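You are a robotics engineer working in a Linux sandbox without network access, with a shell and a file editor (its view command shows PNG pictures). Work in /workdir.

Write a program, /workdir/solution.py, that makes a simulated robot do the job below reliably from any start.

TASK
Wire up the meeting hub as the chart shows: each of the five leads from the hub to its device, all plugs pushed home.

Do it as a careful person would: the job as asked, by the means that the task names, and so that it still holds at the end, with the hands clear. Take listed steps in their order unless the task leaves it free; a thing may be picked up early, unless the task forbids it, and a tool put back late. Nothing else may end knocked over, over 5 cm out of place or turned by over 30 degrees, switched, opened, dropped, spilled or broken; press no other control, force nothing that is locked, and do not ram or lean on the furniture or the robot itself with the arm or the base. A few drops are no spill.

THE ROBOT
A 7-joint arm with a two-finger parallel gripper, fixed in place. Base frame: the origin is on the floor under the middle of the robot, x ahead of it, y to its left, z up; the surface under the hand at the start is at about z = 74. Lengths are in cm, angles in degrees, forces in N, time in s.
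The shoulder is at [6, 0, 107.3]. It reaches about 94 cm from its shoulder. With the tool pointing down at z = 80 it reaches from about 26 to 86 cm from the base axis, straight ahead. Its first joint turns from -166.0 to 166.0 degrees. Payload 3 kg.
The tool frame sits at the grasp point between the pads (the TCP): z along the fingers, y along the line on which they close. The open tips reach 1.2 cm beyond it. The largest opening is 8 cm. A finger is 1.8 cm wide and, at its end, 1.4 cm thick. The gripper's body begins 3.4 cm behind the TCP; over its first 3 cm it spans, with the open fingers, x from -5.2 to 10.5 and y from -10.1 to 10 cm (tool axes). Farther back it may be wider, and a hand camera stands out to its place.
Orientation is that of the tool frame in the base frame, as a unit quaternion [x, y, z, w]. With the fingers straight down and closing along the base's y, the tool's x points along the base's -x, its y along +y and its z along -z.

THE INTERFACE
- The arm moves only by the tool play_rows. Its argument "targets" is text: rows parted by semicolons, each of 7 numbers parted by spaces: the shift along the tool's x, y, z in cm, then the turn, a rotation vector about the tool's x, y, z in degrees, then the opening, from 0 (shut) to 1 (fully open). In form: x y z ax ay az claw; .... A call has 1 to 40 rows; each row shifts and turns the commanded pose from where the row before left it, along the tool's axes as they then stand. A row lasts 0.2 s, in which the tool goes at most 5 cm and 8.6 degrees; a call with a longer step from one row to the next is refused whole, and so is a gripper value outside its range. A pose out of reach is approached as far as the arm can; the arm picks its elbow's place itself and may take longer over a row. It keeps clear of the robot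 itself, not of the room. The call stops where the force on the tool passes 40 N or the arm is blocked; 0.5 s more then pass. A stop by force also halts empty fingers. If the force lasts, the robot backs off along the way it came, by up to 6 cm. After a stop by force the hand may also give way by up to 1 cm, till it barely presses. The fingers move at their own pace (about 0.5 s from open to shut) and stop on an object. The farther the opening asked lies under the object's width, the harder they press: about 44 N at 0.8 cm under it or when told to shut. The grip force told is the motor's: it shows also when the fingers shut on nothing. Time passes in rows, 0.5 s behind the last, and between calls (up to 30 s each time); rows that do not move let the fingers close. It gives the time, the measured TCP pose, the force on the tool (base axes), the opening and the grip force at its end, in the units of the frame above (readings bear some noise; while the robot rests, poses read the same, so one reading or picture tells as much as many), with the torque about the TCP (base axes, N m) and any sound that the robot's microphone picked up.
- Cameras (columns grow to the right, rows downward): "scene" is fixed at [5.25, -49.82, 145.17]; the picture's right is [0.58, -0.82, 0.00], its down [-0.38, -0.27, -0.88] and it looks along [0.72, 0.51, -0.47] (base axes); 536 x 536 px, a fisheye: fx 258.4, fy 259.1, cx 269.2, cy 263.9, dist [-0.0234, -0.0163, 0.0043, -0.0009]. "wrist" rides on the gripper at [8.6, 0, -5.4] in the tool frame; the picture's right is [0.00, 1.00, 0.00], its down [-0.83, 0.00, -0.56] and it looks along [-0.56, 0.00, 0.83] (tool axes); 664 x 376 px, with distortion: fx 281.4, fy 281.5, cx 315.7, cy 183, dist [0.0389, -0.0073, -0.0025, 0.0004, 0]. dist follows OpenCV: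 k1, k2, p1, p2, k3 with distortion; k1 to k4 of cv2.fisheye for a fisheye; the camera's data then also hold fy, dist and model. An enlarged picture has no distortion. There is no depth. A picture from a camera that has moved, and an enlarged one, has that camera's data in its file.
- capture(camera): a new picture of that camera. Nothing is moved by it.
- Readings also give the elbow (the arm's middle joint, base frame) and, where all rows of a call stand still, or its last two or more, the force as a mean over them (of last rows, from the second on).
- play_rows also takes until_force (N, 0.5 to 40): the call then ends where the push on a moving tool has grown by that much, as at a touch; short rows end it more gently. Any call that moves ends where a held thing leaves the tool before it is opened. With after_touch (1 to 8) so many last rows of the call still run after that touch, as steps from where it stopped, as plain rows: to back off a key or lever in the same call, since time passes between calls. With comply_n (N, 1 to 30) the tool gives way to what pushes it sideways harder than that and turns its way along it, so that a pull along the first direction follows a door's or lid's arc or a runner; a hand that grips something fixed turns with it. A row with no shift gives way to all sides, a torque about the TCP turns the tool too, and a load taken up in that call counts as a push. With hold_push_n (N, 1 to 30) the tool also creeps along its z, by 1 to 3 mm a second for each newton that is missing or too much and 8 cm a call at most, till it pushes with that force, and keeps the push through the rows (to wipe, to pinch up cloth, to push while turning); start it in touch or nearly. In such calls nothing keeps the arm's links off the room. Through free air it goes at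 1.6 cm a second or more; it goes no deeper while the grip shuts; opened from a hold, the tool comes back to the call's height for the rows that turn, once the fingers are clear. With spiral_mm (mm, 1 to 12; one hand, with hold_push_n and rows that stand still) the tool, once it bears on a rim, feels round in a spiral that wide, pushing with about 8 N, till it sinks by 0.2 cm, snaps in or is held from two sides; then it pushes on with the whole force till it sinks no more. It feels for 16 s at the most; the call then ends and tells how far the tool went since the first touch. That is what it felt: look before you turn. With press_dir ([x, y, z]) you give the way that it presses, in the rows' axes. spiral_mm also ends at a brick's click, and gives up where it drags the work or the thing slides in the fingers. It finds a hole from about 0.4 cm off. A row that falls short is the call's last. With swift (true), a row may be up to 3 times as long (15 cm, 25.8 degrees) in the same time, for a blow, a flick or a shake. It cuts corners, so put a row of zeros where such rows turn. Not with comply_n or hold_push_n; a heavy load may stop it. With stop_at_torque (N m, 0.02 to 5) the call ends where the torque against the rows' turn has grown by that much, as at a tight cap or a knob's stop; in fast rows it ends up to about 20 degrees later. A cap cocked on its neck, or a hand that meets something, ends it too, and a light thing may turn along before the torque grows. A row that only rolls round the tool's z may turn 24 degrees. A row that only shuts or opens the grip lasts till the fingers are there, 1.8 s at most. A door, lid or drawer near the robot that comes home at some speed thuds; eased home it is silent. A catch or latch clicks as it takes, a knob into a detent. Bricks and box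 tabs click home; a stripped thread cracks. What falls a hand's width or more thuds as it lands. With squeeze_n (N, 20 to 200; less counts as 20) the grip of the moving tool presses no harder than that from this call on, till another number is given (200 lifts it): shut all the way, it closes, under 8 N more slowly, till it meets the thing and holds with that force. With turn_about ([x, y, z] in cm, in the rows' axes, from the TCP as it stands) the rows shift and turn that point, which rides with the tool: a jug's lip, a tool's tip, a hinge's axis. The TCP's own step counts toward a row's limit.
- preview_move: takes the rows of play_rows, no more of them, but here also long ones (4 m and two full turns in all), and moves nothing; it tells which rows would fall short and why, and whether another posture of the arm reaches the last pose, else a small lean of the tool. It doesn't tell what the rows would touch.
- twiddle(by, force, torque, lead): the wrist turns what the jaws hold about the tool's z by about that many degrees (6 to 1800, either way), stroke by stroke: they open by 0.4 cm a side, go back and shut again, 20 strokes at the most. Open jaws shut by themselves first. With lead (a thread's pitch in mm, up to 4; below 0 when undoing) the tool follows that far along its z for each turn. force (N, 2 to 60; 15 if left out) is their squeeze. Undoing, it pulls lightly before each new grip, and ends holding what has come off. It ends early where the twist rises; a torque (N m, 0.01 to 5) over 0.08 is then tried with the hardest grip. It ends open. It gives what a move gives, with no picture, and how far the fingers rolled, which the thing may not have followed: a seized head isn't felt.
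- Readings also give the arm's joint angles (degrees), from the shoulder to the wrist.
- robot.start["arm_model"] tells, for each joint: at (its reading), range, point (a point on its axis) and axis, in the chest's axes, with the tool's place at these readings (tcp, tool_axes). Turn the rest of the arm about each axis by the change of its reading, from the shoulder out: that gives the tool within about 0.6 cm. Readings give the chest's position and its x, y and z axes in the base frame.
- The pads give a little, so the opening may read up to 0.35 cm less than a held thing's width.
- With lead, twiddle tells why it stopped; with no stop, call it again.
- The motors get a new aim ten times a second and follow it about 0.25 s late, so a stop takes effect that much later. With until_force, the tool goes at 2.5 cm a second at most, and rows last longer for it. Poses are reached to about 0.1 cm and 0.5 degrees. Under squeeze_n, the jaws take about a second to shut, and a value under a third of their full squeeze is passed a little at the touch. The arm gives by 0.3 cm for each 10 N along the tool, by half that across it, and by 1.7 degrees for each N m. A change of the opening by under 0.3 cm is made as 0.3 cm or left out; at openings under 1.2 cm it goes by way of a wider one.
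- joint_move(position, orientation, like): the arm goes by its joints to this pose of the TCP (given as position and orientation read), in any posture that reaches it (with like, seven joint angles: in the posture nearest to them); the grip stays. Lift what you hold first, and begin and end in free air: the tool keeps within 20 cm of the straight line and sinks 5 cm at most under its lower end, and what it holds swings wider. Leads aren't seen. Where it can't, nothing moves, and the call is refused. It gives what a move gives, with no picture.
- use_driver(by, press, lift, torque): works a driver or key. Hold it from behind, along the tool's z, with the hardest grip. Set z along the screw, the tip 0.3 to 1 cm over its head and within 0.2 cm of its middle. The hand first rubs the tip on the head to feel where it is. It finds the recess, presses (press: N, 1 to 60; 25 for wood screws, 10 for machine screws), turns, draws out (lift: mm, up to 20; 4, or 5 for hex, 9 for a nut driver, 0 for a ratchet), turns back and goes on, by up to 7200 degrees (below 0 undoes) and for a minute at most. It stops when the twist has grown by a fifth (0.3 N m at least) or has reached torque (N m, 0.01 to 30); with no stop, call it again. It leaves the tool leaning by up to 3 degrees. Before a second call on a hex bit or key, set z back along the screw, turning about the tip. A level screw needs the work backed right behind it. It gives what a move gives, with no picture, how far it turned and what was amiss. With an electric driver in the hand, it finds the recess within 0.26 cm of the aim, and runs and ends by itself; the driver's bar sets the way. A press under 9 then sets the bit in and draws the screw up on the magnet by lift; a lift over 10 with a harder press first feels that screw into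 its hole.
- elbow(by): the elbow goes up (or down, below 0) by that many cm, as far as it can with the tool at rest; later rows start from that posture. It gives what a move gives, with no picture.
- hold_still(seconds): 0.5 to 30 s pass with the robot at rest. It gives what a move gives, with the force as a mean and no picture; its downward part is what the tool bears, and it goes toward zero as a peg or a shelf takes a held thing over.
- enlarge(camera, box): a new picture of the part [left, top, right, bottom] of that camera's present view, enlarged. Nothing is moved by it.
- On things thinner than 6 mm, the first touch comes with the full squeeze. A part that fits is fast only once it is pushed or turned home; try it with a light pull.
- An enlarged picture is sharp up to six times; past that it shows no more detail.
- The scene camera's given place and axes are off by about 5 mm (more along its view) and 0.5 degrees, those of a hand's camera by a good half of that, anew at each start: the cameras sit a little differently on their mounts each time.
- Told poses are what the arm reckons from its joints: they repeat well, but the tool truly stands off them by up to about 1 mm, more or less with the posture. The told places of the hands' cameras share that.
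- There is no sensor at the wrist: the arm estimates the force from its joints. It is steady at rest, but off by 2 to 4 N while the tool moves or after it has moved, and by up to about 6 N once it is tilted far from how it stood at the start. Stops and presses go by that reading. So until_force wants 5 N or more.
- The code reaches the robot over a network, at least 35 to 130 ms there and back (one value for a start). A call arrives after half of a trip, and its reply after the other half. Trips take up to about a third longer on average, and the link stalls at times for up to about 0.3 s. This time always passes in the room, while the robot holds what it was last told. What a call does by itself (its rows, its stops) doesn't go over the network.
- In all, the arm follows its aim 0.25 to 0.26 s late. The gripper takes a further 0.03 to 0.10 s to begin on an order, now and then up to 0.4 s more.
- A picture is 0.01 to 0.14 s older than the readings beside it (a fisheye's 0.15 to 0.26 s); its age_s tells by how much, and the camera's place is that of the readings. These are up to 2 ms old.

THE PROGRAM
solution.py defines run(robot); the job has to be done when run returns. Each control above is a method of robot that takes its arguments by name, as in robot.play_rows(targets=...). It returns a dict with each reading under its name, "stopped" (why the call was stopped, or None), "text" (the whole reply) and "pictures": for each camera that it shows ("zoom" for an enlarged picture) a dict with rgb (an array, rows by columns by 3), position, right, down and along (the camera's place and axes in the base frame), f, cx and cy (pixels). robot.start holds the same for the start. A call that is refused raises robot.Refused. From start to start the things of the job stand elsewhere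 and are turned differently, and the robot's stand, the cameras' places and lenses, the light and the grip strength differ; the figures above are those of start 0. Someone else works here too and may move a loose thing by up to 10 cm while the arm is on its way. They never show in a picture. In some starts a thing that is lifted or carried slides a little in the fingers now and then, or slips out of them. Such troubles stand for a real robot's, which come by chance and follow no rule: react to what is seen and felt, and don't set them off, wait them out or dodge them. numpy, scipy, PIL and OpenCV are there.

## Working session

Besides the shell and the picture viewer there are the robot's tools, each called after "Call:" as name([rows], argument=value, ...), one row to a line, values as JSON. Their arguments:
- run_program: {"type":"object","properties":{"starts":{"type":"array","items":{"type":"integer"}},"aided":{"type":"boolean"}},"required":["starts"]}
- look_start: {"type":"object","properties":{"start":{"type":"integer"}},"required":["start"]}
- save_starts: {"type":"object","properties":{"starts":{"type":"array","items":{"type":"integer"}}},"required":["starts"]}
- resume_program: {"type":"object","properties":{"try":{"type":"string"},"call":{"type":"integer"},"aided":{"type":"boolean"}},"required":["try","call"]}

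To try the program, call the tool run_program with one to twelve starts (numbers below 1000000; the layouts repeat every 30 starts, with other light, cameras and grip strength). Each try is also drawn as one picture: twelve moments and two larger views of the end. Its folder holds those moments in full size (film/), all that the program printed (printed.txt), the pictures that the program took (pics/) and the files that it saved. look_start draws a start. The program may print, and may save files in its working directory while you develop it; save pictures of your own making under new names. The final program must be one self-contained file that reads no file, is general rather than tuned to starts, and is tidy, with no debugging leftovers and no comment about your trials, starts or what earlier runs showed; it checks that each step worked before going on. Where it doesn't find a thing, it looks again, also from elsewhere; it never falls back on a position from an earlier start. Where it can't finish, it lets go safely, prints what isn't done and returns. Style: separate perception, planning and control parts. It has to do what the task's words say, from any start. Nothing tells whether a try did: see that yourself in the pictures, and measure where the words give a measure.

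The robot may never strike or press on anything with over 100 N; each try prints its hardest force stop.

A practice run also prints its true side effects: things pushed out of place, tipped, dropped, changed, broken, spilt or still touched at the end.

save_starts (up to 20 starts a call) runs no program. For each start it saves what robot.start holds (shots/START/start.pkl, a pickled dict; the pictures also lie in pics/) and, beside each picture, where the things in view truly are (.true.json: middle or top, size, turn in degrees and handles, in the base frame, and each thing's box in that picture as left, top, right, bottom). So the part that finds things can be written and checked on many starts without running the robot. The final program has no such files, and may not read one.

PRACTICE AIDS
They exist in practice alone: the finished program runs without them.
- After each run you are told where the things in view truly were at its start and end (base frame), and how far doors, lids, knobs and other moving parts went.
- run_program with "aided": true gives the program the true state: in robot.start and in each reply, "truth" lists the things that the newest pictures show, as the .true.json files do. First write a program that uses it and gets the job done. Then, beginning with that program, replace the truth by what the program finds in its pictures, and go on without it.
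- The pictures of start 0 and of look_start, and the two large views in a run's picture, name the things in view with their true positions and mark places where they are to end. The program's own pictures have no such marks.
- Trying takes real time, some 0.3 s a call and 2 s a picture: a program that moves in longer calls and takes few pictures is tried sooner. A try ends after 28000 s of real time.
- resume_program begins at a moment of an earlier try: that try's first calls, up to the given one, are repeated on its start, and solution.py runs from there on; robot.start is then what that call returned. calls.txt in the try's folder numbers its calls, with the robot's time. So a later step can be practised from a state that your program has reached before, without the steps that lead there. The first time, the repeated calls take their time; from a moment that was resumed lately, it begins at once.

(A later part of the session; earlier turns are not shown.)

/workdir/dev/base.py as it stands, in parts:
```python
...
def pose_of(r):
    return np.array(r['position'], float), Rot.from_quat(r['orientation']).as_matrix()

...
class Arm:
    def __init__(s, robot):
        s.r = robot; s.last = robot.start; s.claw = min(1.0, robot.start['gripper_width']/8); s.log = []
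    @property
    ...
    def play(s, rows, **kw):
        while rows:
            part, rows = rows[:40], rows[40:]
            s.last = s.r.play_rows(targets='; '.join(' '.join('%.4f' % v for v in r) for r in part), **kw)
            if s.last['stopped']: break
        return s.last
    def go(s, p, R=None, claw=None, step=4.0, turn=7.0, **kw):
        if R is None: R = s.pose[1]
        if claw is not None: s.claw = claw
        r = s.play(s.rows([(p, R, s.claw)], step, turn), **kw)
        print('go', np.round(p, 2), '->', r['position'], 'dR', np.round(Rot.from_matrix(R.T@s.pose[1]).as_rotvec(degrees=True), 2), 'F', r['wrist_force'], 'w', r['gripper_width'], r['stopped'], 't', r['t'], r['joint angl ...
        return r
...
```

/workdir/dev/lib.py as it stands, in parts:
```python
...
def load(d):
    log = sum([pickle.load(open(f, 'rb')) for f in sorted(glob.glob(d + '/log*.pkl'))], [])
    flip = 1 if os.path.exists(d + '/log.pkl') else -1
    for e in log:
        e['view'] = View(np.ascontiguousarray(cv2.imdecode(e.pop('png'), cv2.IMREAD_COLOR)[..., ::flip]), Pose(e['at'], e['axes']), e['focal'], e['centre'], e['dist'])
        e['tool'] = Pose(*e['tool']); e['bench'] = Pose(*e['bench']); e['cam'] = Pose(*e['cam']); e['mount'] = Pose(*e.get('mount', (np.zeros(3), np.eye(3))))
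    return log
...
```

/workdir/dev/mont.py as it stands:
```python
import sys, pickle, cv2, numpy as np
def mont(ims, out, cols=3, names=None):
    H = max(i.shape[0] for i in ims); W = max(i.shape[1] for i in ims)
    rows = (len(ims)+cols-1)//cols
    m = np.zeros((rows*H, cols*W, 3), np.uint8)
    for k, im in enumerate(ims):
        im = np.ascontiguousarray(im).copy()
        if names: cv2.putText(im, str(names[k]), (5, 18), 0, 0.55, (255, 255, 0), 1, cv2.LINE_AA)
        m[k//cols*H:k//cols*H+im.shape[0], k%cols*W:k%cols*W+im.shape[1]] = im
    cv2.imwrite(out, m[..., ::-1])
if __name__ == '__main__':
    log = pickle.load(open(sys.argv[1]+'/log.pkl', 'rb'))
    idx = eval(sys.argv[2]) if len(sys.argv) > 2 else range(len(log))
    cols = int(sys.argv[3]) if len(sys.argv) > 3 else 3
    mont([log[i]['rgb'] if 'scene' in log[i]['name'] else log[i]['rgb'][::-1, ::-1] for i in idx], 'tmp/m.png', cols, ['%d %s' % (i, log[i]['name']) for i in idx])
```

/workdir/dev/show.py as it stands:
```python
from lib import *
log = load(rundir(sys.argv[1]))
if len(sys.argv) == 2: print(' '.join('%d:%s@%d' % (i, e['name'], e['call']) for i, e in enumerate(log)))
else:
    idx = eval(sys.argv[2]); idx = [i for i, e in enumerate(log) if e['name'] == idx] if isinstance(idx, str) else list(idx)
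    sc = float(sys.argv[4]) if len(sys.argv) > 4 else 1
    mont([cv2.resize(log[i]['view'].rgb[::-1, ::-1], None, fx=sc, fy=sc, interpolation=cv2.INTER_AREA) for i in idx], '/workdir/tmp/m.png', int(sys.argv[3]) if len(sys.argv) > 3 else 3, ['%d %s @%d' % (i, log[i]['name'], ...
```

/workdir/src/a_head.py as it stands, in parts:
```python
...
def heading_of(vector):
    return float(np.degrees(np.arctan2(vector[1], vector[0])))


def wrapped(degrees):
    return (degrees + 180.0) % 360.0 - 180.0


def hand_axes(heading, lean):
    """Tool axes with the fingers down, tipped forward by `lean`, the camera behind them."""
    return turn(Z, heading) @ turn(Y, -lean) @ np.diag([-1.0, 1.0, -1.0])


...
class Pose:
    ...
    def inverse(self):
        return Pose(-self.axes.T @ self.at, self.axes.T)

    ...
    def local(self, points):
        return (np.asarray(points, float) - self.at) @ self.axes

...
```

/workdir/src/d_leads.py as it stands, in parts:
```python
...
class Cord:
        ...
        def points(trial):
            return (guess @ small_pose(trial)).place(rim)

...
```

```bash
cd /workdir && grep -v preview runs/014_start181/replies.txt | sed -e 's/wrist_force.*joint/joint/' | cut -c1-220 | head -150 | awk 'NR<=150' | sed -e 's/play_rows//; s/joint angles//; s/position//' | tail -130; grep preview runs/014_start181/replies.txt | tail -2
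```

```text
43  {} 4 | t: 38.5 | : [60.08, -25.66, 85.89] | joints allow a turn about the tool's z of: [190.0, -220.0]
44 elbow {'by': 15} 1 | t: 39.6 | : [60.1, -25.62, 85.9] | : [-54.1, 26.1, 26.5, 128.0, -8.5, 13.0, -23.5] | out of reach, approached as far as the arm can: row 1
46  {} 4 | t: 41.1 | : [60.12, -37.01, 85.79] | joints allow a turn about the tool's z of: [190.0, -210.0]
47 elbow {'by': 15} 1 | t: 42.2 | : [60.17, -36.9, 85.85] | : [-52.0, 31.7, 17.3, 114.6, 6.1, 20.8, -43.7] | out of reach, approached as far as the arm can: row 1
49  {} 13 | t: 45.4 | : [56.01, 4.95, 106.92] | joints allow a turn about the tool's z of: [160.0, -260.0]
50 elbow {'by': 15} 1 | t: 46.4 | : [56.04, 4.94, 107.02] | : [-28.4, -21.2, 35.9, 147.5, 21.0, 23.3, -8.8] | out of reach, approached as far as the arm can: row 1
54  {} 12 | t: 50.1 | : [49.58, 43.13, 96.22] | joints allow a turn about the tool's z of: [70.0, -290.0]
55 elbow {'by': 15} 1 | t: 51.5 | : [49.57, 43.12, 96.26] | : [19.1, 24.5, 26.3, 103.1, -2.6, 63.3, 45.2] | out of reach, approached as far as the arm can: row 1
58  {} 6 | t: 53.6 | : [49.63, 23.93, 96.23] | joints allow a turn about the tool's z of: [90.0, -230.0]
61  {} 6 | t: 55.6 | : [49.61, 4.78, 96.19] | joints allow a turn about the tool's z of: [110.0, -210.0]
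64  {} 6 | t: 57.7 | : [49.72, -14.37, 96.2] | joints allow a turn about the tool's z of: [130.0, -190.0]
67  {} 6 | t: 59.9 | : [49.71, -33.56, 96.17] | joints allow a turn about the tool's z of: [150.0, -180.0]
70  {} 7 | t: 62.5 | : [60.73, -16.49, 100.41] | joints allow a turn about the tool's z of: [140.0, -200.0]
73  {} 8 | t: 65.0 | : [57.9, -16.56, 80.9] | joints allow a turn about the tool's z of: [230.0, -230.0]
74 elbow {'by': 15} 1 | t: 66.6 | : [57.92, -16.56, 80.92] | : [-33.5, 27.1, 20.6, 129.7, 82.5, 5.5, -113.7] | out of reach, approached as far as the arm can: row 1
75  {} 3 | t: 67.8 | : [57.89, -16.58, 77.11] | joints allow a turn about the tool's z of: [330.0, -80.0]
76  {'until_force': 7} 4 | t: 69.1 | : [57.91, -16.51, 75.85] | joints allow a turn about the tool's z of: [330.0, -80.0]
77  {'until_force': 6} 6 | t: 70.5 | : [57.92, -16.51, 75.5] | joints allow a turn about the tool's z of: [330.0, -80.0] | stopped in row 4: the force on the tool changed by as much as was asked; the com
78  {'squeeze_n': 200} 3 | t: 71.8 | : [57.92, -16.51, 75.5] | joints allow a turn about the tool's z of: [330.0, -80.0]
79  {'until_force': 12} 15 | t: 77.5 | : [51.13, -18.37, 81.02] | joints allow a turn about the tool's z of: [330.0, -80.0]
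80  {'until_force': 12} 4 | t: 82.3 | : [60.94, -20.23, 81.64] | joints allow a turn about the tool's z of: [220.0, -250.0]
83  {'until_force': 12} 5 | t: 84.0 | : [58.94, -20.29, 81.62] | joints allow a turn about the tool's z of: [180.0, -230.0]
84 elbow {'by': 15} 1 | t: 85.2 | : [58.9, -20.26, 81.61] | : [-4.6, 28.3, -15.6, 122.9, 14.8, 30.7, -31.2] | out of reach, approached as far as the arm can: row 1
86  {'until_force': 12} 6 | t: 89.9 | : [62.88, -14.55, 78.13] | joints allow a turn about the tool's z of: [230.0, -280.0]
87  {} 2 | t: 90.9 | : [63.41, -14.57, 78.14] | joints allow a turn about the tool's z of: [230.0, -280.0]
88  {} 2 | t: 91.9 | : [63.29, -14.64, 78.14] | joints allow a turn about the tool's z of: [230.0, -280.0]
89  {'until_force': 8} 7 | t: 94.0 | : [65.0, -14.58, 78.08] | joints allow a turn about the tool's z of: [220.0, -260.0] | stopped in row 7: the force on the tool changed by as much as was asked; the co
90  {} 3 | t: 95.2 | : [65.01, -14.59, 78.09] | joints allow a turn about the tool's z of: [210.0, -260.0]
91  {} 3 | t: 96.4 | : [65.37, -14.58, 78.1] | joints allow a turn about the tool's z of: [210.0, -260.0] | heard: snap
92  {} 2 | t: 97.3 | : [65.36, -14.58, 78.08] | joints allow a turn about the tool's z of: [210.0, -260.0]
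93  {} 3 | t: 98.5 | : [65.44, -14.65, 78.07] | joints allow a turn about the tool's z of: [210.0, -260.0]
94  {} 5 | t: 100.1 | : [64.6, -14.61, 82.03] | joints allow a turn about the tool's z of: [200.0, -260.0]
96  {} 9 | t: 103.3 | : [49.59, -33.48, 96.16] | joints allow a turn about the tool's z of: [190.0, -180.0]
99  {} 6 | t: 105.3 | : [49.68, -14.39, 96.15] | joints allow a turn about the tool's z of: [130.0, -190.0]
102  {} 6 | t: 108.1 | : [49.77, 4.64, 96.19] | joints allow a turn about the tool's z of: [110.0, -210.0]
105  {} 6 | t: 110.3 | : [49.81, 23.86, 96.22] | joints allow a turn about the tool's z of: [90.0, -230.0]
108  {} 6 | t: 112.4 | : [49.87, 42.97, 96.22] | joints allow a turn about the tool's z of: [80.0, -280.0]
111  {} 8 | t: 115.2 | : [61.02, 19.24, 100.45] | joints allow a turn about the tool's z of: [100.0, -230.0]
114  {} 7 | t: 117.5 | : [59.08, 19.91, 81.1] | joints allow a turn about the tool's z of: [100.0, -310.0]
115  {} 3 | t: 118.7 | : [59.04, 19.86, 77.07] | joints allow a turn about the tool's z of: [100.0, -310.0]
116  {'until_force': 7} 4 | t: 120.1 | : [59.04, 19.87, 75.76] | joints allow a turn about the tool's z of: [100.0, -320.0]
117  {'until_force': 6} 6 | t: 121.7 | : [59.06, 19.88, 75.42] | joints allow a turn about the tool's z of: [100.0, -320.0] | stopped in row 5: the force on the tool changed by as much as was asked; the 
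118  {'squeeze_n': 200} 3 | t: 123.0 | : [59.06, 19.88, 75.43] | joints allow a turn about the tool's z of: [100.0, -320.0]
119  {'until_force': 12} 10 | t: 126.8 | : [57.35, 20.92, 81.03] | joints allow a turn about the tool's z of: [100.0, -310.0]
120  {'until_force': 12} 6 | t: 129.4 | : [61.81, 19.35, 81.63] | joints allow a turn about the tool's z of: [140.0, -280.0]
123  {'until_force': 12} 3 | t: 131.1 | : [59.8, 19.43, 81.57] | joints allow a turn about the tool's z of: [140.0, -270.0]
125  {'until_force': 12} 5 | t: 136.8 | : [63.76, 13.59, 78.12] | joints allow a turn about the tool's z of: [150.0, -270.0]
126  {} 2 | t: 137.7 | : [64.29, 13.64, 78.14] | joints allow a turn about the tool's z of: [150.0, -270.0]
127  {} 2 | t: 138.7 | : [64.22, 13.68, 78.02] | joints allow a turn about the tool's z of: [150.0, -270.0]
128  {} 2 | t: 139.6 | : [64.16, 13.75, 78.11] | joints allow a turn about the tool's z of: [150.0, -270.0]
129  {'until_force': 8} 7 | t: 141.8 | : [65.75, 13.75, 78.0] | joints allow a turn about the tool's z of: [150.0, -270.0] | stopped in row 7: the force on the tool changed by as much as was asked; the c
130  {} 3 | t: 143.0 | : [65.76, 13.75, 78.02] | joints allow a turn about the tool's z of: [150.0, -270.0]
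131  {} 3 | t: 144.1 | : [65.93, 13.74, 78.03] | joints allow a turn about the tool's z of: [150.0, -270.0]
132  {} 3 | t: 145.3 | : [66.34, 13.75, 78.03] | joints allow a turn about the tool's z of: [150.0, -270.0] | heard: snap
133  {} 2 | t: 146.3 | : [66.33, 13.75, 78.02] | joints allow a turn about the tool's z of: [150.0, -270.0]
134  {} 3 | t: 147.6 | : [66.45, 13.72, 78.13] | joints allow a turn about the tool's z of: [150.0, -270.0]
135  {} 6 | t: 149.4 | : [63.31, 13.75, 82.14] | joints allow a turn about the tool's z of: [150.0, -270.0]
137  {} 10 | t: 152.2 | : [49.78, 43.2, 96.27] | joints allow a turn about the tool's z of: [80.0, -280.0]
140  {} 6 | t: 154.2 | : [49.65, 24.07, 96.26] | joints allow a turn about the tool's z of: [90.0, -230.0]
143  {} 6 | t: 156.2 | : [49.52, 4.84, 96.14] | joints allow a turn about the tool's z of: [110.0, -210.0]
146  {} 6 | t: 158.3 | : [49.37, -14.31, 96.08] | joints allow a turn about the tool's z of: [130.0, -190.0]
149  {} 6 | t: 160.3 | : [49.24, -33.42, 96.04] | joints allow a turn about the tool's z of: [190.0, -180.0]
152  {} 7 | t: 163.7 | : [58.39, -11.79, 100.41] | joints allow a turn about the tool's z of: [130.0, -200.0]
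155  {} 6 | t: 165.9 | : [56.41, -11.54, 80.93] | joints allow a turn about the tool's z of: [190.0, -240.0]
156  {} 3 | t: 167.1 | : [56.45, -11.51, 77.02] | joints allow a turn about the tool's z of: [200.0, -240.0]
157  {'until_force': 7} 4 | t: 168.4 | : [56.44, -11.54, 75.74] | joints allow a turn about the tool's z of: [200.0, -250.0]
158  {'until_force': 6} 6 | t: 170.0 | : [56.41, -11.53, 75.42] | joints allow a turn about the tool's z of: [200.0, -250.0] | stopped in row 5: the force on the tool changed by as much as was asked; the
159  {'squeeze_n': 200} 3 | t: 171.3 | : [56.41, -11.53, 75.42] | joints allow a turn about the tool's z of: [200.0, -250.0]
160  {'until_force': 12} 15 | t: 177.1 | : [49.37, -12.14, 80.95] | joints allow a turn about the tool's z of: [200.0, -240.0]
161  {'until_force': 12} 6 | t: 185.2 | : [61.26, 2.01, 81.58] | joints allow a turn about the tool's z of: [170.0, -260.0]
164  {'until_force': 12} 4 | t: 187.7 | : [59.35, 2.06, 81.51] | joints allow a turn about the tool's z of: [160.0, -250.0]
166  {'until_force': 12} 5 | t: 192.6 | : [63.44, -3.72, 78.09] | joints allow a turn about the tool's z of: [170.0, -260.0]
167  {} 2 | t: 193.6 | : [63.96, -3.8, 78.08] | joints allow a turn about the tool's z of: [170.0, -260.0]
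168  {} 2 | t: 194.5 | : [63.96, -3.8, 78.08] | joints allow a turn about the tool's z of: [170.0, -260.0]
169  {} 2 | t: 195.5 | : [63.96, -3.82, 77.98] | joints allow a turn about the tool's z of: [170.0, -260.0]
170  {'until_force': 8} 7 | t: 197.6 | : [65.48, -3.84, 77.9] | joints allow a turn about the tool's z of: [170.0, -250.0] | stopped in row 7: the force on the tool changed by as much as was asked; the c
171  {} 3 | t: 198.8 | : [65.54, -3.86, 77.95] | joints allow a turn about the tool's z of: [170.0, -250.0]
172  {} 3 | t: 199.9 | : [65.93, -3.84, 77.96] | joints allow a turn about the tool's z of: [170.0, -250.0] | heard: snap
173  {} 3 | t: 201.1 | : [66.04, -3.89, 77.96] | joints allow a turn about the tool's z of: [170.0, -250.0]
174  {} 2 | t: 202.1 | : [66.03, -3.89, 77.95] | joints allow a turn about the tool's z of: [170.0, -250.0]
175  {} 3 | t: 203.4 | : [66.17, -3.88, 78.04] | joints allow a turn about the tool's z of: [170.0, -250.0]
176  {} 6 | t: 205.2 | : [63.36, -3.86, 82.03] | joints allow a turn about the tool's z of: [170.0, -250.0]
178  {} 10 | t: 207.8 | : [49.5, -33.41, 96.25] | joints allow a turn about the tool's z of: [190.0, -180.0]
181  {} 6 | t: 209.9 | : [49.61, -14.15, 96.21] | joints allow a turn about the tool's z of: [130.0, -190.0]
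184  {} 6 | t: 212.0 | : [49.69, 4.93, 96.18] | joints allow a turn about the tool's z of: [110.0, -210.0]
187  {} 6 | t: 214.0 | : [49.74, 24.08, 96.2] | joints allow a turn about the tool's z of: [90.0, -230.0]
190  {} 6 | t: 216.2 | : [49.85, 43.22, 96.13] | joints allow a turn about the tool's z of: [80.0, -280.0]
193  {} 18 | t: 221.0 | : [59.5, -22.85, 100.47] | joints allow a turn about the tool's z of: [170.0, -190.0]
196  {} 7 | t: 223.6 | : [56.69, -22.32, 81.02] | joints allow a turn about the tool's z of: [240.0, -260.0]
197 elbow {'by': 15} 1 | t: 224.8 | : [56.69, -22.32, 81.03] | : [-57.7, 33.5, 38.2, 136.5, 39.0, -13.5, -65.4] | out of reach, approached as far as the arm can: row 1
198  {} 3 | t: 226.0 | : [56.74, -22.31, 77.13] | joints allow a turn about the tool's z of: [230.0, -260.0]
199  {'until_force': 7} 4 | t: 227.3 | : [56.76, -22.34, 75.91] | joints allow a turn about the tool's z of: [230.0, -250.0]
200  {'until_force': 6} 6 | t: 228.9 | : [56.7, -22.3, 75.51] | joints allow a turn about the tool's z of: [230.0, -250.0] | stopped in row 5: the force on the tool changed by as much as was asked; the c
201  {'squeeze_n': 200} 3 | t: 230.2 | : [56.72, -22.31, 75.51] | joints allow a turn about the tool's z of: [230.0, -250.0]
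202  {'until_force': 12} 15 | t: 235.9 | : [49.68, -21.89, 80.89] | joints allow a turn about the tool's z of: [220.0, -240.0]
203  {'until_force': 12} 7 | t: 245.9 | : [60.57, -42.17, 81.57] | joints allow a turn about the tool's z of: [210.0, -200.0]
204 elbow {'by': 15} 1 | t: 247.0 | : [60.57, -42.18, 81.55] | : [-49.3, 40.6, 13.2, 106.8, 39.2, 14.8, -76.8] | out of reach, approached as far as the arm can: row 1
207  {'until_force': 12} 5 | t: 248.7 | : [58.58, -42.09, 81.56] | joints allow a turn about the tool's z of: [190.0, -200.0]
209  {'until_force': 12} 6 | t: 253.6 | : [62.69, -36.44, 78.09] | joints allow a turn about the tool's z of: [210.0, -210.0]
210  {} 2 | t: 254.6 | : [63.2, -36.42, 78.12] | joints allow a turn about the tool's z of: [210.0, -210.0]
211  {} 2 | t: 255.5 | : [63.26, -36.33, 78.1] | joints allow a turn about the tool's z of: [210.0, -210.0]
212  {'until_force': 8} 7 | t: 257.7 | : [64.82, -36.28, 78.02] | joints allow a turn about the tool's z of: [210.0, -210.0] | stopped in row 7: the force on the tool changed by as much as was asked; the
213  {} 3 | t: 258.9 | : [64.84, -36.29, 78.03] | joints allow a turn about the tool's z of: [210.0, -210.0]
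214  {} 3 | t: 260.0 | : [65.13, -36.29, 78.04] | joints allow a turn about the tool's z of: [210.0, -210.0]
215  {} 3 | t: 261.2 | : [65.41, -36.28, 78.05] | joints allow a turn about the tool's z of: [210.0, -210.0] | heard: snap
216  {} 2 | t: 262.1 | : [65.41, -36.27, 78.04] | joints allow a turn about the tool's z of: [210.0, -210.0]
217  {} 3 | t: 264.1 | : [65.4, -36.27, 78.03] | joints allow a turn about the tool's z of: [210.0, -210.0]
218  {} 5 | t: 265.7 | : [64.6, -36.36, 82.04] | joints allow a turn about the tool's z of: [200.0, -210.0]
220  {} 7 | t: 267.7 | : [49.65, -33.56, 96.2] | joints allow a turn about the tool's z of: [190.0, -180.0]
223  {} 6 | t: 269.8 | : [49.56, -14.33, 96.12] | joints allow a turn about the tool's z of: [130.0, -190.0]
226  {} 6 | t: 272.0 | : [49.59, 4.78, 96.04] | joints allow a turn about the tool's z of: [110.0, -210.0]
229  {} 6 | t: 274.1 | : [49.58, 23.91, 96.01] | joints allow a turn about the tool's z of: [90.0, -230.0]
232  {} 6 | t: 276.3 | : [49.56, 43.04, 95.9] | joints allow a turn about the tool's z of: [80.0, -280.0]
235  {} 4 | t: 278.3 | : [58.33, 43.68, 100.11] | joints allow a turn about the tool's z of: [80.0, -270.0]
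238  {} 7 | t: 280.6 | : [55.57, 44.16, 80.76] | joints allow a turn about the tool's z of: [90.0, -310.0]
239  {} 3 | t: 281.8 | : [55.64, 44.12, 76.87] | joints allow a turn about the tool's z of: [90.0, -320.0]
240  {'until_force': 7} 4 | t: 283.1 | : [55.7, 44.09, 75.62] | joints allow a turn about the tool's z of: [90.0, -320.0]
241  {'until_force': 6} 6 | t: 284.4 | : [55.68, 44.1, 75.52] | joints allow a turn about the tool's z of: [90.0, -320.0] | stopped in row 4: the force on the tool changed by as much as was asked; the co
242  {'squeeze_n': 200} 3 | t: 285.8 | : [55.68, 44.1, 75.52] | joints allow a turn about the tool's z of: [90.0, -320.0]
243  {'until_force': 12} 10 | t: 289.5 | : [53.64, 44.36, 80.94] | joints allow a turn about the tool's z of: [90.0, -320.0]
244  {'until_force': 12} 5 | t: 295.6 | : [60.79, 33.16, 81.7] | joints allow a turn about the tool's z of: [130.0, -300.0]
247  {'until_force': 12} 5 | t: 297.3 | : [58.85, 33.15, 81.62] | joints allow a turn about the tool's z of: [120.0, -280.0]
249  {'until_force': 12} 6 | t: 303.0 | : [62.76, 27.32, 78.2] | joints allow a turn about the tool's z of: [140.0, -310.0]
250  {} 2 | t: 303.9 | : [63.21, 27.29, 78.2] | joints allow a turn about the tool's z of: [140.0, -310.0]
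251  {} 2 | t: 304.9 | : [63.21, 27.43, 78.07] | joints allow a turn about the tool's z of: [140.0, -310.0]
252  {'until_force': 8} 7 | t: 307.1 | : [64.86, 27.41, 78.04] | joints allow a turn about the tool's z of: [140.0, -300.0] | stopped in row 7: the force on the tool changed by as much as was asked; the 
253  {} 3 | t: 308.2 | : [64.9, 27.42, 78.04] | joints allow a turn about the tool's z of: [140.0, -300.0]
254  {} 3 | t: 309.4 | : [65.13, 27.47, 78.05] | joints allow a turn about the tool's z of: [140.0, -300.0]
255  {} 3 | t: 310.6 | : [65.42, 27.47, 78.07] | joints allow a turn about the tool's z of: [140.0, -300.0] | heard: snap
256  {} 2 | t: 311.5 | : [65.41, 27.46, 78.06] | joints allow a turn about the tool's z of: [140.0, -300.0]
614 preview_move {} 1 | would fall short: row 1 (row 1: joint 5, 6 at its end (1 is at the shoulder); short by 13.8 cm and 16.0 degrees; another posture of the arm reaches the last pose)
615 preview_move {} 1 | would fall short: row 1 (row 1: joint 5, 6 at its end (1 is at the shoulder); short by 13.3 cm and 15.0 degrees; another posture of the arm reaches the last pose)
```

```bash
cd /workdir && cat > dev/k1.py <<'E'
from lib import *
import time
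class Linkage:
    def __init__(self, start):
        model = start["arm_model"]
        self.chest = Pose(np.array(start["chest position"], float), Rotation.from_matrix(np.transpose(start["chest axes"])).as_matrix())
        self.zero, self.points = np.array(model["at"]), np.array(model["point"])
        self.axes = np.array(model["axis"]); self.axes /= np.linalg.norm(self.axes, axis=1, keepdims=True)
        self.tool = Pose(np.array(model["tcp"]), Rotation.from_matrix(np.transpose(model["tool_axes"])).as_matrix())
        self.limits = np.transpose(model["range"]) + [[5], [-5]]
    def pose(self, joints):
        pose = self.chest
        for spin, point in zip(Rotation.from_rotvec(self.axes * (joints - self.zero)[:, None], degrees=True).as_matrix(), self.points):
            pose = pose @ Pose(point - spin @ point, spin)
        return pose @ self.tool
    def miss(self, joints, goal):
        off = goal.inverse() @ self.pose(joints)
        return np.r_[off.at, Rotation.from_matrix(off.axes).as_rotvec(degrees=True) / 2]
    def posture(self, goal, w=(1, 1)):
        side = heading_of(self.chest.local(goal.at) - self.points[0])
        start = np.clip([side, 20, 0, 120, 0, 30, side - wrapped(goal.heading + 180)], *self.limits)
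        r = least_squares(lambda q: np.r_[self.miss(q, goal), q[[2, 4]] * w / 200], start, bounds=self.limits, x_scale=30, max_nfev=60)
        return r.x, np.linalg.norm(r.fun[:6]), r.nfev
s = pickle.load(open('/workdir/shots/0/start.pkl', 'rb'))
L = Linkage(s)
if __name__ == '__main__':
    np.set_printoptions(suppress=True, linewidth=200)
    for d in ('014_start181', '014_start202'):
        log = load('/workdir/runs/' + d)
        m = np.array([L.miss(np.array(e['joints']), e['bench'] @ e['tool']) for e in log])
        print(d, np.abs(m).max(0).round(2))
    for lean in (0, 15, 28):
        for x in (40, 50, 58, 70):
            for y in (0, -10, -20, -40):
                t = time.time(); q, m, n = L.posture(Pose(np.array([x, y, 78.]), hand_axes(0, lean)))
                print(lean, x, y, q.round(), round(m, 2), n, round(time.time() - t, 2))
E
cd dev && python k1.py; cd ..; python - <<'E'
import pickle,glob
for n in range(0,30,2):
    s=pickle.load(open('/workdir/shots/%d/start.pkl'%n,'rb'))
    print(n,s['position'],s['joint angles'],s['chest position'],s['arm_model']['point'][0])
E
```

```text
014_start181 [0.09 0.11 0.09 0.06 0.08 0.07]
014_start202 [0.1  0.12 0.08 0.07 0.09 0.09]
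0 40 0 [  0.  12.   0. 165.   0.   4.   0.] 0.0 19 0.02
0 40 -10 [-16.  13.   0. 162.   0.   5. -16.] 0.0 18 0.02
0 40 -20 [-30.  16.   0. 155.   0.   9. -30.] 0.0 16 0.01
0 40 -40 [-50.  28.   0. 131.   0.  21. -50.] 0.0 8 0.01
0 50 0 [  0.  20.   0. 147.   0.  13.   0.] 0.0 14 0.01
0 50 -10 [-13.  21.   0. 145.   0.  14. -13.] 0.0 11 0.01
0 50 -20 [-24.  24.   0. 139.   0.  17. -24.] 0.0 12 0.01
0 50 -40 [-42.  35.   0. 116.   0.  29. -42.] 0.0 8 0.01
0 58 0 [  0.  27.   0. 132.   0.  21.   0.] 0.0 8 0.01
0 58 -10 [-11.  28.   0. 130.   0.  22. -11.] 0.0 8 0.01
0 58 -20 [-21.  31.   0. 124.   0.  25. -21.] 0.0 7 0.01
0 58 -40 [-38.  43.   0. 101.   0.  36. -38.] 0.0 8 0.01
0 70 0 [  0.  41.   0. 105.   0.  34.   0.] 0.0 8 0.01
0 70 -10 [ -9.  42.   0. 103.   0.  35.  -9.] 0.0 8 0.01
0 70 -20 [-17.  45.   0.  97.   0.  38. -17.] 0.0 9 0.01
0 70 -40 [-32.  60.   0.  69.   0.  52. -32.] 0.0 9 0.01
15 40 0 [-25.  21.  31. 169.  28. -25. -24.] 0.03 14 0.01
15 40 -10 [  25.   19.  -27.  152.  116.   10. -116.] 0.03 24 0.02
15 40 -20 [ -21.   19.    0.  148.   98.    5. -118.] 0.03 17 0.02
15 40 -40 [-76.  30.  24. 136.   7.   8. -63.] 0.0 18 0.02
15 50 0 [  0.  22.  -0. 154.   0. -11.   0.] 0.0 19 0.02
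15 50 -10 [-25.  23.  10. 152.  -3.  -9. -13.] 0.0 27 0.02
15 50 -20 [-45.  26.  17. 146.  -1.  -4. -29.] 0.0 25 0.02
15 50 -40 [-60.  35.  17. 123.   7.  12. -54.] 0.0 14 0.01
15 58 0 [  0.  28.  -0. 140.  -0.  -3.   0.] 0.0 12 0.01
15 58 -10 [-19.  29.   7. 138.   0.  -1. -13.] 0.0 16 0.01
15 58 -20 [-34.  31.  12. 133.   2.   3. -27.] 0.0 13 0.01
15 58 -40 [-50.  41.  12. 110.   6.  18. -48.] 0.0 12 0.01
15 70 0 [  0.  39.  -0. 116.  -0.  10.   0.] 0.0 8 0.01
15 70 -10 [-13.  40.   4. 114.   1.  12. -12.] 0.0 8 0.01
15 70 -20 [-24.  42.   6. 108.   3.  15. -22.] 0.0 9 0.01
15 70 -40 [-39.  55.   7.  83.   5.  30. -39.] 0.0 9 0.01
28 40 0 [  0.  19.  -0. 169.   0. -28.   0.] 4.67 22 0.02
28 40 -10 [  33.   19.  -41.  155.  143.   23. -144.] 0.02 27 0.02
28 40 -20 [  -9.   18.  -17.  149.  126.   20. -148.] 0.02 20 0.02
28 40 -40 [-101.   40.   42.  139.   -3.   -2.  -65.] 0.0 35 0.03
28 50 0 [  0.  26.  -0. 157.  -0. -28.   0.] 1.49 20 0.01
28 50 -10 [-37.  29.  20. 155.  -1. -28. -21.] 0.64 28 0.02
28 50 -20 [-55.  32.  22. 149. -15. -22. -24.] 0.0 20 0.02
28 50 -40 [-82.  43.  36. 127.   1.   0. -58.] 0.0 16 0.01
28 58 0 [  0.  32.  -0. 144.   0. -24.   0.] 0.0 10 0.01
28 58 -10 [-25.  33.  10. 142.  -7. -22. -10.] 0.0 14 0.01
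28 58 -20 [-47.  36.  21. 137.  -8. -15. -24.] 0.0 18 0.02
28 58 -40 [-68.  46.  30. 115.   4.   4. -55.] 0.0 15 0.01
28 70 0 [  0.  40.  -0. 122.   0. -10.   0.] 0.0 9 0.01
28 70 -10 [-19.  41.   9. 120.  -1.  -8. -12.] 0.0 12 0.01
28 70 -20 [-34.  45.  16. 114.   0.  -3. -25.] 0.0 17 0.01
28 70 -40 [-50.  55.  20.  91.   8.  14. -48.] 0.0 14 0.01
0 [32.59, 38.38, 106.0] [62.3, -13.1, -6.7, 134.9, -1.8, 58.1, 56.7] [0.0, -0.01, 107.3] [6.0, 0.0, 0.0]
2 [51.32, 20.39, 106.22] [24.1, -8.0, 0.2, 129.2, 0.0, 58.8, 24.2] [-0.0, 0.01, 107.29] [6.0, 0.0, 0.0]
4 [44.85, -18.43, 100.35] [17.9, -20.3, -43.0, 145.4, -17.8, 51.2, -12.0] [0.0, -0.0, 107.29] [6.0, 0.0, 0.0]
6 [44.76, -13.01, 108.28] [-17.4, -24.8, -1.0, 142.4, -0.5, 62.4, -18.1] [-0.01, 0.02, 107.31] [6.0, 0.0, 0.0]
8 [46.69, 13.11, 101.72] [16.9, -16.7, 0.9, 145.3, 0.3, 51.4, 17.6] [-0.01, 0.02, 107.3] [6.0, 0.0, 0.0]
10 [48.83, -15.44, 106.44] [4.2, -16.6, -22.9, 136.4, -7.5, 59.2, -14.0] [-0.02, 0.02, 107.31] [6.0, 0.0, 0.0]
12 [22.97, 43.43, 106.8] [68.0, -13.6, 0.7, 134.2, 0.1, 59.4, 68.5] [0.0, 0.01, 107.31] [6.0, 0.0, 0.0]
14 [11.95, 51.32, 110.43] [76.2, -6.7, 6.9, 121.4, 0.9, 65.3, 82.6] [0.01, 0.01, 107.31] [6.0, 0.0, 0.0]
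16 [24.18, 35.88, 100.92] [61.9, -20.6, 1.3, 150.3, 0.6, 50.4, 62.7] [0.0, 0.01, 107.32] [6.0, 0.0, 0.0]
18 [41.72, 23.26, 103.96] [32.8, -18.8, 0.2, 143.7, 0.1, 55.1, 32.9] [-0.0, -0.01, 107.3] [6.0, 0.0, 0.0]
20 [13.55, 46.15, 108.59] [78.2, -14.4, 2.4, 132.2, 0.7, 62.2, 80.1] [-0.0, -0.0, 107.31] [6.0, 0.0, 0.0]
22 [19.64, 50.28, 102.69] [74.3, -1.7, 0.6, 127.5, 0.0, 54.2, 74.8] [0.02, 0.02, 107.29] [6.0, 0.0, 0.0]
24 [36.63, 41.11, 105.33] [53.1, -4.8, 0.2, 126.9, 0.0, 57.8, 53.3] [-0.02, 0.01, 107.3] [6.0, 0.0, 0.0]
26 [52.51, 17.96, 101.29] [20.7, -4.3, 0.4, 132.8, 0.1, 51.5, 21.1] [0.0, 0.0, 107.32] [6.0, 0.0, 0.0]
28 [39.3, -15.01, 110.67] [-22.6, -34.3, -1.4, 146.3, -0.9, 68.1, -23.4] [0.0, 0.01, 107.31] [6.0, 0.0, 0.0]
```

```bash
cd /workdir/dev && cat > k2.py <<'E'
from k1 import *
np.set_printoptions(suppress=True, linewidth=200)
def jac(q, goal):
    m = L.miss(q, goal); return m, np.array([(L.miss(q + d, goal) - m) / 1e-3 for d in 1e-3 * np.eye(7)]).T
for at, lean in (((56, 0, 81), 28), ((52, -15, 81), 28), ((52, 20, 81), 28), ((50, 0, 81), 0), ((50, 0, 81), 15)):
    goal = Pose(np.array(at, float), hand_axes(0, lean))
    q, m, _ = L.posture(goal); print(at, lean, round(m, 2)); d = np.array([0, 0, 0, 0, 1, 0, -1.])
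    for i in range(130):
        m, J = jac(q, goal); q = q - np.linalg.pinv(J) @ m
        if i % 13 == 0: print('   ', q.round())
        n = np.linalg.svd(J)[2][-1]; d = n * np.sign(n @ d); q = q + 3 * d
E
python k2.py
```

```text
(56, 0, 81) 28 0.0
    [  0.  25.  -0. 150.   0. -23.   0.]
    [-14.  26.  19. 149.  22. -23. -22.]
    [-29.  31.  37. 146.  42. -27. -44.]
    [-44.  41.  55. 141.  58. -36. -67.]
    [-56.  62.  69. 137.  62. -53. -86.]
    [ -63.   88.   80.  133.   57.  -73. -103.]
    [ -64.  113.   89.  129.   46.  -90. -120.]
    [ -61.  137.  103.  126.   32. -103. -140.]
    [ -47.  154.  124.  124.   17. -109. -158.]
    [ -26.  161.  150.  123.    7. -111. -171.]
(52, -15, 81) 28 0.0
    [-44.  25.  19. 152. -15. -21. -14.]
    [-56.  28.  36. 152.   9. -21. -37.]
    [-65.  33.  50. 150.  34. -23. -61.]
    [-74.  43.  62. 145.  56. -29. -86.]
    [ -82.   63.   73.  140.   65.  -46. -108.]
    [ -87.   89.   82.  136.   62.  -66. -125.]
    [ -88.  116.   90.  133.   53.  -86. -141.]
    [ -84.  140.  103.  129.   39. -101. -159.]
    [ -69.  156.  125.  127.   26. -109. -176.]
    [ -47.  163.  152.  126.   17. -112. -187.]
(52, 20, 81) 28 0.0
    [ 58.  28. -27. 148.  14. -17.  22.]
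    [ 48.  27. -12. 146.  39. -18.  -2.]
    [ 33.  28.   6. 141.  60. -22. -24.]
    [ 11.  32.  28. 137.  70. -31. -41.]
    [-10.  44.  51. 134.  71. -46. -53.]
    [-25.  65.  67. 131.  65. -66. -65.]
    [-32.  90.  79. 128.  55. -85. -80.]
    [ -34.  115.   89.  124.   40. -101.  -98.]
    [ -30.  136.  104.  121.   23. -110. -119.]
    [ -18.  152.  125.  120.    6. -114. -138.]
(50, 0, 81) 0 0.0
    [  0.  14.   0. 148.   0.  17.   0.]
    [ 24.  16. -21. 148.  18.  18. -13.]
    [ 47.  20. -41. 146.  37.  22. -27.]
    [ 67.  32. -58. 144.  57.  32. -40.]
    [ 80.  52. -71. 141.  76.  50. -49.]
    [ 88.  77. -79. 141.  90.  73. -52.]
    [ 92. 104. -84. 141. 103.  97. -50.]
    [ 95. 130. -86. 143. 119. 119. -42.]
    [ 99. 154. -84. 146. 141. 136. -28.]
    [111. 170. -71. 148. 164. 143. -12.]
(50, 0, 81) 15 0.0
    [  0.  16.  -0. 156.   0.  -7.   0.]
    [  1.  16.   6. 155.  30.  -6. -24.]
    [  9.  17.   2. 150.  58.  -4. -48.]
    [ 31.  19. -18. 147.  77.   2. -62.]
    [ 57.  25. -43. 146.  87.  12. -67.]
    [ 78.  40. -63. 146.  95.  29. -66.]
    [ 90.  65. -74. 147. 104.  52. -62.]
    [ 97.  92. -78. 149. 114.  76. -54.]
    [104. 119. -76. 151. 127.  98. -44.]
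    [115. 142. -68. 154. 144. 114. -29.]
```

View /workdir/runs/014_start202/film.png

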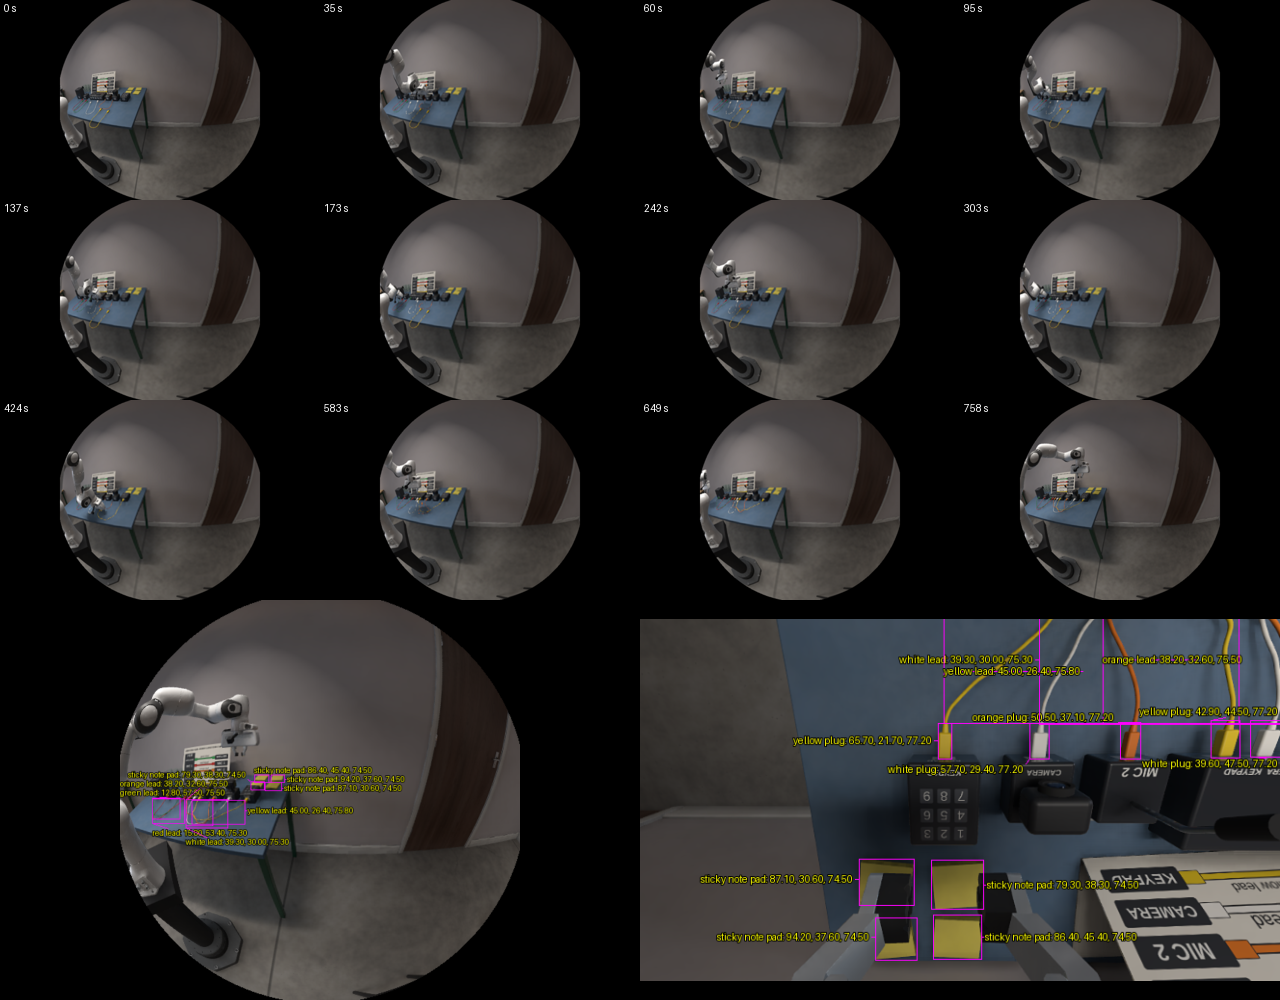

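```bash
cd /workdir && awk '($1>=348 && $1<=355) || ($1>=464 && $1<=473)' runs/014_start202/replies.txt | cut -c1-420 | sed -e 's/joints allow a turn about the tool.s z of//; s/gripper_width/w/; s/grip_force/g/; s/wrist_force/F/'; grep -n "grip\|drag" runs/014_start202/notes.txt | cut -c1-200
```

```text
348 preview_move {} 4 | every row is in reach
349 play_rows {} 6 | t: 418.7 | position: [38.49, 24.9, 81.21] | F: [1.3, 0.0, 1.7] | w: 3.09 | g: 0.1 | joint angles: [32.5, 12.9, 8.4, 161.0, 15.3, -8.9, -13.1] | : [190.0, -270.0]
350 play_rows {} 4 | t: 420.0 | position: [38.54, 24.82, 77.12] | F: [0.2, -0.1, 2.6] | w: 3.09 | g: 0.1 | joint angles: [30.4, 22.5, 9.6, 158.5, 13.6, -16.0, -12.9] | : [190.0, -280.0]
351 play_rows {'until_force': 7} 4 | t: 421.4 | position: [38.49, 24.82, 75.87] | F: [0.0, -0.5, 0.3] | w: 3.09 | g: 0.0 | joint angles: [30.2, 25.5, 9.6, 157.6, 13.3, -18.0, -12.9] | : [190.0, -280.0]
352 play_rows {'until_force': 6} 6 | t: 422.8 | position: [38.49, 24.79, 75.4] | F: [1.5, 0.6, 2.0] | w: 3.09 | g: 0.1 | joint angles: [30.4, 26.5, 9.5, 157.2, 13.3, -18.6, -12.9] | : [190.0, -280.0] | stops so far: 1, the hardest at 40 N | stopped in row 5: the force on the tool passed its limit at 40 N (the readings are from after the stop); th
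353 play_rows {'squeeze_n': 200} 3 | t: 424.1 | position: [38.49, 24.8, 75.4] | F: [1.1, -0.2, 0.3] | mean force: [1.0, -0.24, 0.8] | w: 1.44 | g: 28.0 | joint angles: [30.4, 26.5, 9.5, 157.2, 13.3, -18.6, -12.9] | : [190.0, -280.0] | stops so far: 1, the hardest at 40 N
354 play_rows {'until_force': 12} 15 | t: 429.8 | position: [32.99, 20.48, 81.05] | F: [-0.1, 0.6, -2.1] | w: 1.44 | g: 27.6 | joint angles: [23.8, 8.5, 15.3, 172.9, 8.4, -16.0, -7.8] | : [190.0, -270.0] | stops so far: 1, the hardest at 40 N
355 play_rows {'until_force': 12} 6 | t: 438.1 | position: [42.83, 36.35, 81.53] | F: [-0.5, -0.6, -0.4] | w: 1.44 | g: 28.2 | joint angles: [50.4, 21.4, -3.3, 141.8, 14.1, 2.2, -11.9] | : [170.0, -260.0] | stops so far: 1, the hardest at 40 N
464 play_rows {'until_force': 6} 6 | t: 563.8 | position: [41.37, 37.22, 75.22] | F: [0.1, -0.1, 0.7] | w: 1.53 | g: 0.1 | joint angles: [52.7, 31.1, -5.0, 131.9, 8.2, 17.0, 17.8] | : [140.0, -280.0] | stops so far: 1, the hardest at 40 N | stopped in row 5: the force on the tool changed by as much as was asked; the commanded pose now lies on the
465 play_rows {'squeeze_n': 20} 3 | t: 565.7 | position: [41.37, 37.22, 75.22] | F: [0.0, -0.2, 0.6] | mean force: [-0.02, -0.17, 0.62] | w: 0.33 | g: 17.4 | joint angles: [52.7, 31.1, -5.0, 131.9, 8.2, 17.0, 17.8] | : [140.0, -280.0] | stops so far: 1, the hardest at 40 N
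466 play_rows {'until_force': 12} 27 | t: 571.6 | position: [37.89, 26.54, 76.49] | F: [1.2, 0.9, 0.0] | w: 0.33 | g: 17.3 | joint angles: [38.8, 20.7, 0.5, 151.0, -2.4, 8.1, -13.3] | : [180.0, -240.0] | stops so far: 1, the hardest at 40 N
467 play_rows {'until_force': 7} 3 | t: 572.8 | position: [37.92, 26.58, 75.49] | F: [0.2, 1.1, 0.9] | w: 0.33 | g: 18.1 | joint angles: [38.9, 22.7, 0.4, 150.4, -2.5, 6.6, -13.2] | : [180.0, -240.0] | stops so far: 1, the hardest at 40 N
468 play_rows {} 3 | t: 573.9 | position: [37.93, 26.58, 75.48] | F: [0.2, 0.6, 0.9] | mean force: [0.21, 0.66, 0.91] | w: 1.52 | g: 0.0 | joint angles: [38.9, 22.7, 0.4, 150.4, -2.5, 6.6, -13.1] | : [180.0, -240.0] | stops so far: 1, the hardest at 40 N
469 play_rows {} 7 | t: 575.9 | position: [37.93, 26.57, 82.05] | F: [1.9, 2.1, -0.6] | w: 1.52 | g: 0.1 | joint angles: [37.7, 9.9, 1.8, 153.2, -1.7, 16.6, -13.7] | : [180.0, -240.0] | stops so far: 1, the hardest at 40 N
470 preview_move {} 1 | every row is in reach
471 play_rows {} 8 | t: 578.0 | position: [42.9, 23.54, 86.0] | F: [-0.2, 0.5, 0.8] | w: 8.0 | g: 0.0 | joint angles: [33.9, 5.9, -1.1, 148.2, -3.8, 27.9, -12.4] | : [130.0, -190.0] | stops so far: 2, the hardest at 50 N | stopped in row 4: the force on the tool passed its limit at 50 N (the readings are from after the stop); the commanded pose i
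472 play_rows {} 3 | t: 579.1 | position: [42.94, 23.39, 86.07] | F: [0.2, -0.6, 0.4] | mean force: [0.15, -0.54, 0.29] | w: 8.0 | g: 0.1 | joint angles: [33.5, 5.8, -0.9, 147.9, -2.7, 28.7, -15.0] | : [130.0, -190.0] | stops so far: 2, the hardest at 50 N
473 preview_move {} 1 | every row is in reach
6:[72 68s] grip 1.12 [-0.05 -0.01 -0.07] [-0.1  0.8  1.4] [72.8, 38.5, -2.5, 120.2, -30.8, 9.5, 55.8]
16:[112 118s] grip 1.61 [ 0.2   0.08 -0.04] [ 0.1 -0.7  0.9] [68.4, 35.1, -0.8, 131.2, 10.1, -1.6, -7.1]
26:[153 169s] grip 1.12 [ 0.1  -0.1  -0.05] [ 0.6 -0.2  1.9] [101.7, 46.8, -23.4, 113.7, -31.5, -1.2, 67.7]
37:[189 215s] drag 4.7 [-6.3 33.   1.2] -11 [-16.4  32.1   1.2] 0
38:[194 224s] grip 0.33 [ 0.15 -0.05 -0.03] [-0.6  0.5  1.8] [89.4, 50.5, -4.9, 91.7, 5.3, 38.0, 47.7]
41:[223 257s] grip 1.1 [ 0.01  0.14 -0.06] [-0.1 -0.2  1.3] [112.5, 45.2, -25.6, 114.8, -36.3, 6.7, 88.1]
52:[267 309s] grip 1.1 [ 0.08  0.2  -0.06] [ 0.1 -0.4  0.4] [94.1, 44.4, -22.8, 114.5, -54.6, 0.1, 89.9]
63:[310 364s] grip 1.42 [ 0.12  0.08 -0.05] [0.5 1.2 1.4] [52.7, 26.7, -23.5, 142.4, 141.2, 19.7, -143.7]
73:[353 424s] grip 1.44 [-0.18 -0.06 -0.05] [ 0.6 -0.9  0.3] [30.4, 26.5, 9.5, 157.2, 13.3, -18.6, -12.9]
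84:[389 473s] drag 6.2 [ -6.5 -24.9   1.2] 14 [-16.5 -23.1   1.2] 0
85:[394 482s] grip 0.31 [ 0.11 -0.12 -0.03] [ 0.2 -0.2  1.1] [37.4, 33.7, -6.0, 126.3, 9.8, 20.1, -36.0]
88:[423 516s] grip 1.1 [-0.1  -0.21 -0.05] [0.4 1.  0.7] [20.6, 39.4, 18.1, 115.5, 111.5, -1.3, -134.0]
100:[460 557s] drag 7.2 [-7.5 -9.7  1.2] -22 [-17.5 -14.8   1.2] 10
101:[465 566s] grip 0.33 [ 0.05 -0.1  -0.04] [-0.1 -0.1  0.6] [52.7, 31.1, -5.0, 131.9, 8.2, 17.0, 17.8]
106:[506 610s] grip 1.13 [-0.07  0.09 -0.02] [-0.4  0.3  2. ] [33.8, 32.4, 13.8, 135.9, 33.9, -1.4, -59.8]
117:[542 660s] drag 3.7 [-21.7  -9.    1.2] 158 [-24.3 -15.    1.2] -90
118:[547 668s] grip 0.33 [ 0.08  0.17 -0.02] [0.8 0.4 0.9] [63.1, 21.4, -5.9, 155.4, 38.1, 3.5, -4.0]
121:[576 701s] grip 1.59 [-0.   -0.21 -0.08] [1.3 0.7 0. ] [55.6, 29.3, -6.0, 132.1, 96.8, 21.5, -135.7]
```

```bash
cd /workdir && sed -n 97,107p runs/014_start202/notes.txt | cut -c1-200; cd dev && python show.py 202 | tr ' ' '\n' | awk -F@ '$2>435 && $2<505' | tr '\n' ' '
```

```text
[459 557s] END the orange lead at the hub [ -0.5 -11.8   0.5] None 0
[459 557s] grasp 0 None
[459 557s] grasp 0 None
[460 557s] drag 7.2 [-7.5 -9.7  1.2] -22 [-17.5 -14.8   1.2] 10
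[465 566s] grip 0.33 [ 0.05 -0.1  -0.04] [-0.1 -0.1  0.6] [52.7, 31.1, -5.0, 131.9, 8.2, 17.0, 17.8]
[471 578s] TROUBLE stopped in row 4: the force on the tool passed its limit at 50 N (the readings are from after the stop)
[480 585s] TROUBLE a pose was not reached
[500 601s] END the orange lead at the hub [ -6.3 -11.6   0.6] 34 0
[501 601s] grasp 51 1.5 open 3.2 gap 0.0 back 7 Hold(lean=15, setback=2.1, cost=0.0)
[506 610s] grip 1.13 [-0.07  0.09 -0.02] [-0.4  0.3  2. ] [33.8, 32.4, 13.8, 135.9, 33.9, -1.4, -59.8]
[510 628s] plate [ 0.03  0.   -0.02] [87.7, 26.5, -18.4, 133.9, 12.3, 7.3, 15.1]
107:survey@444 108:survey@447 109:survey@450 110:survey@453 111:survey@456 112:look_closely@459 113:survey@475 114:survey@478 115:survey@485 116:survey@488 117:survey@491 118:survey@494 119:survey@497 120:look_closely@500 
```

```bash
cd /workdir/dev && python show.py 202 "[108,112,114,120]" 2 0.9
```

```text
(no output)
```

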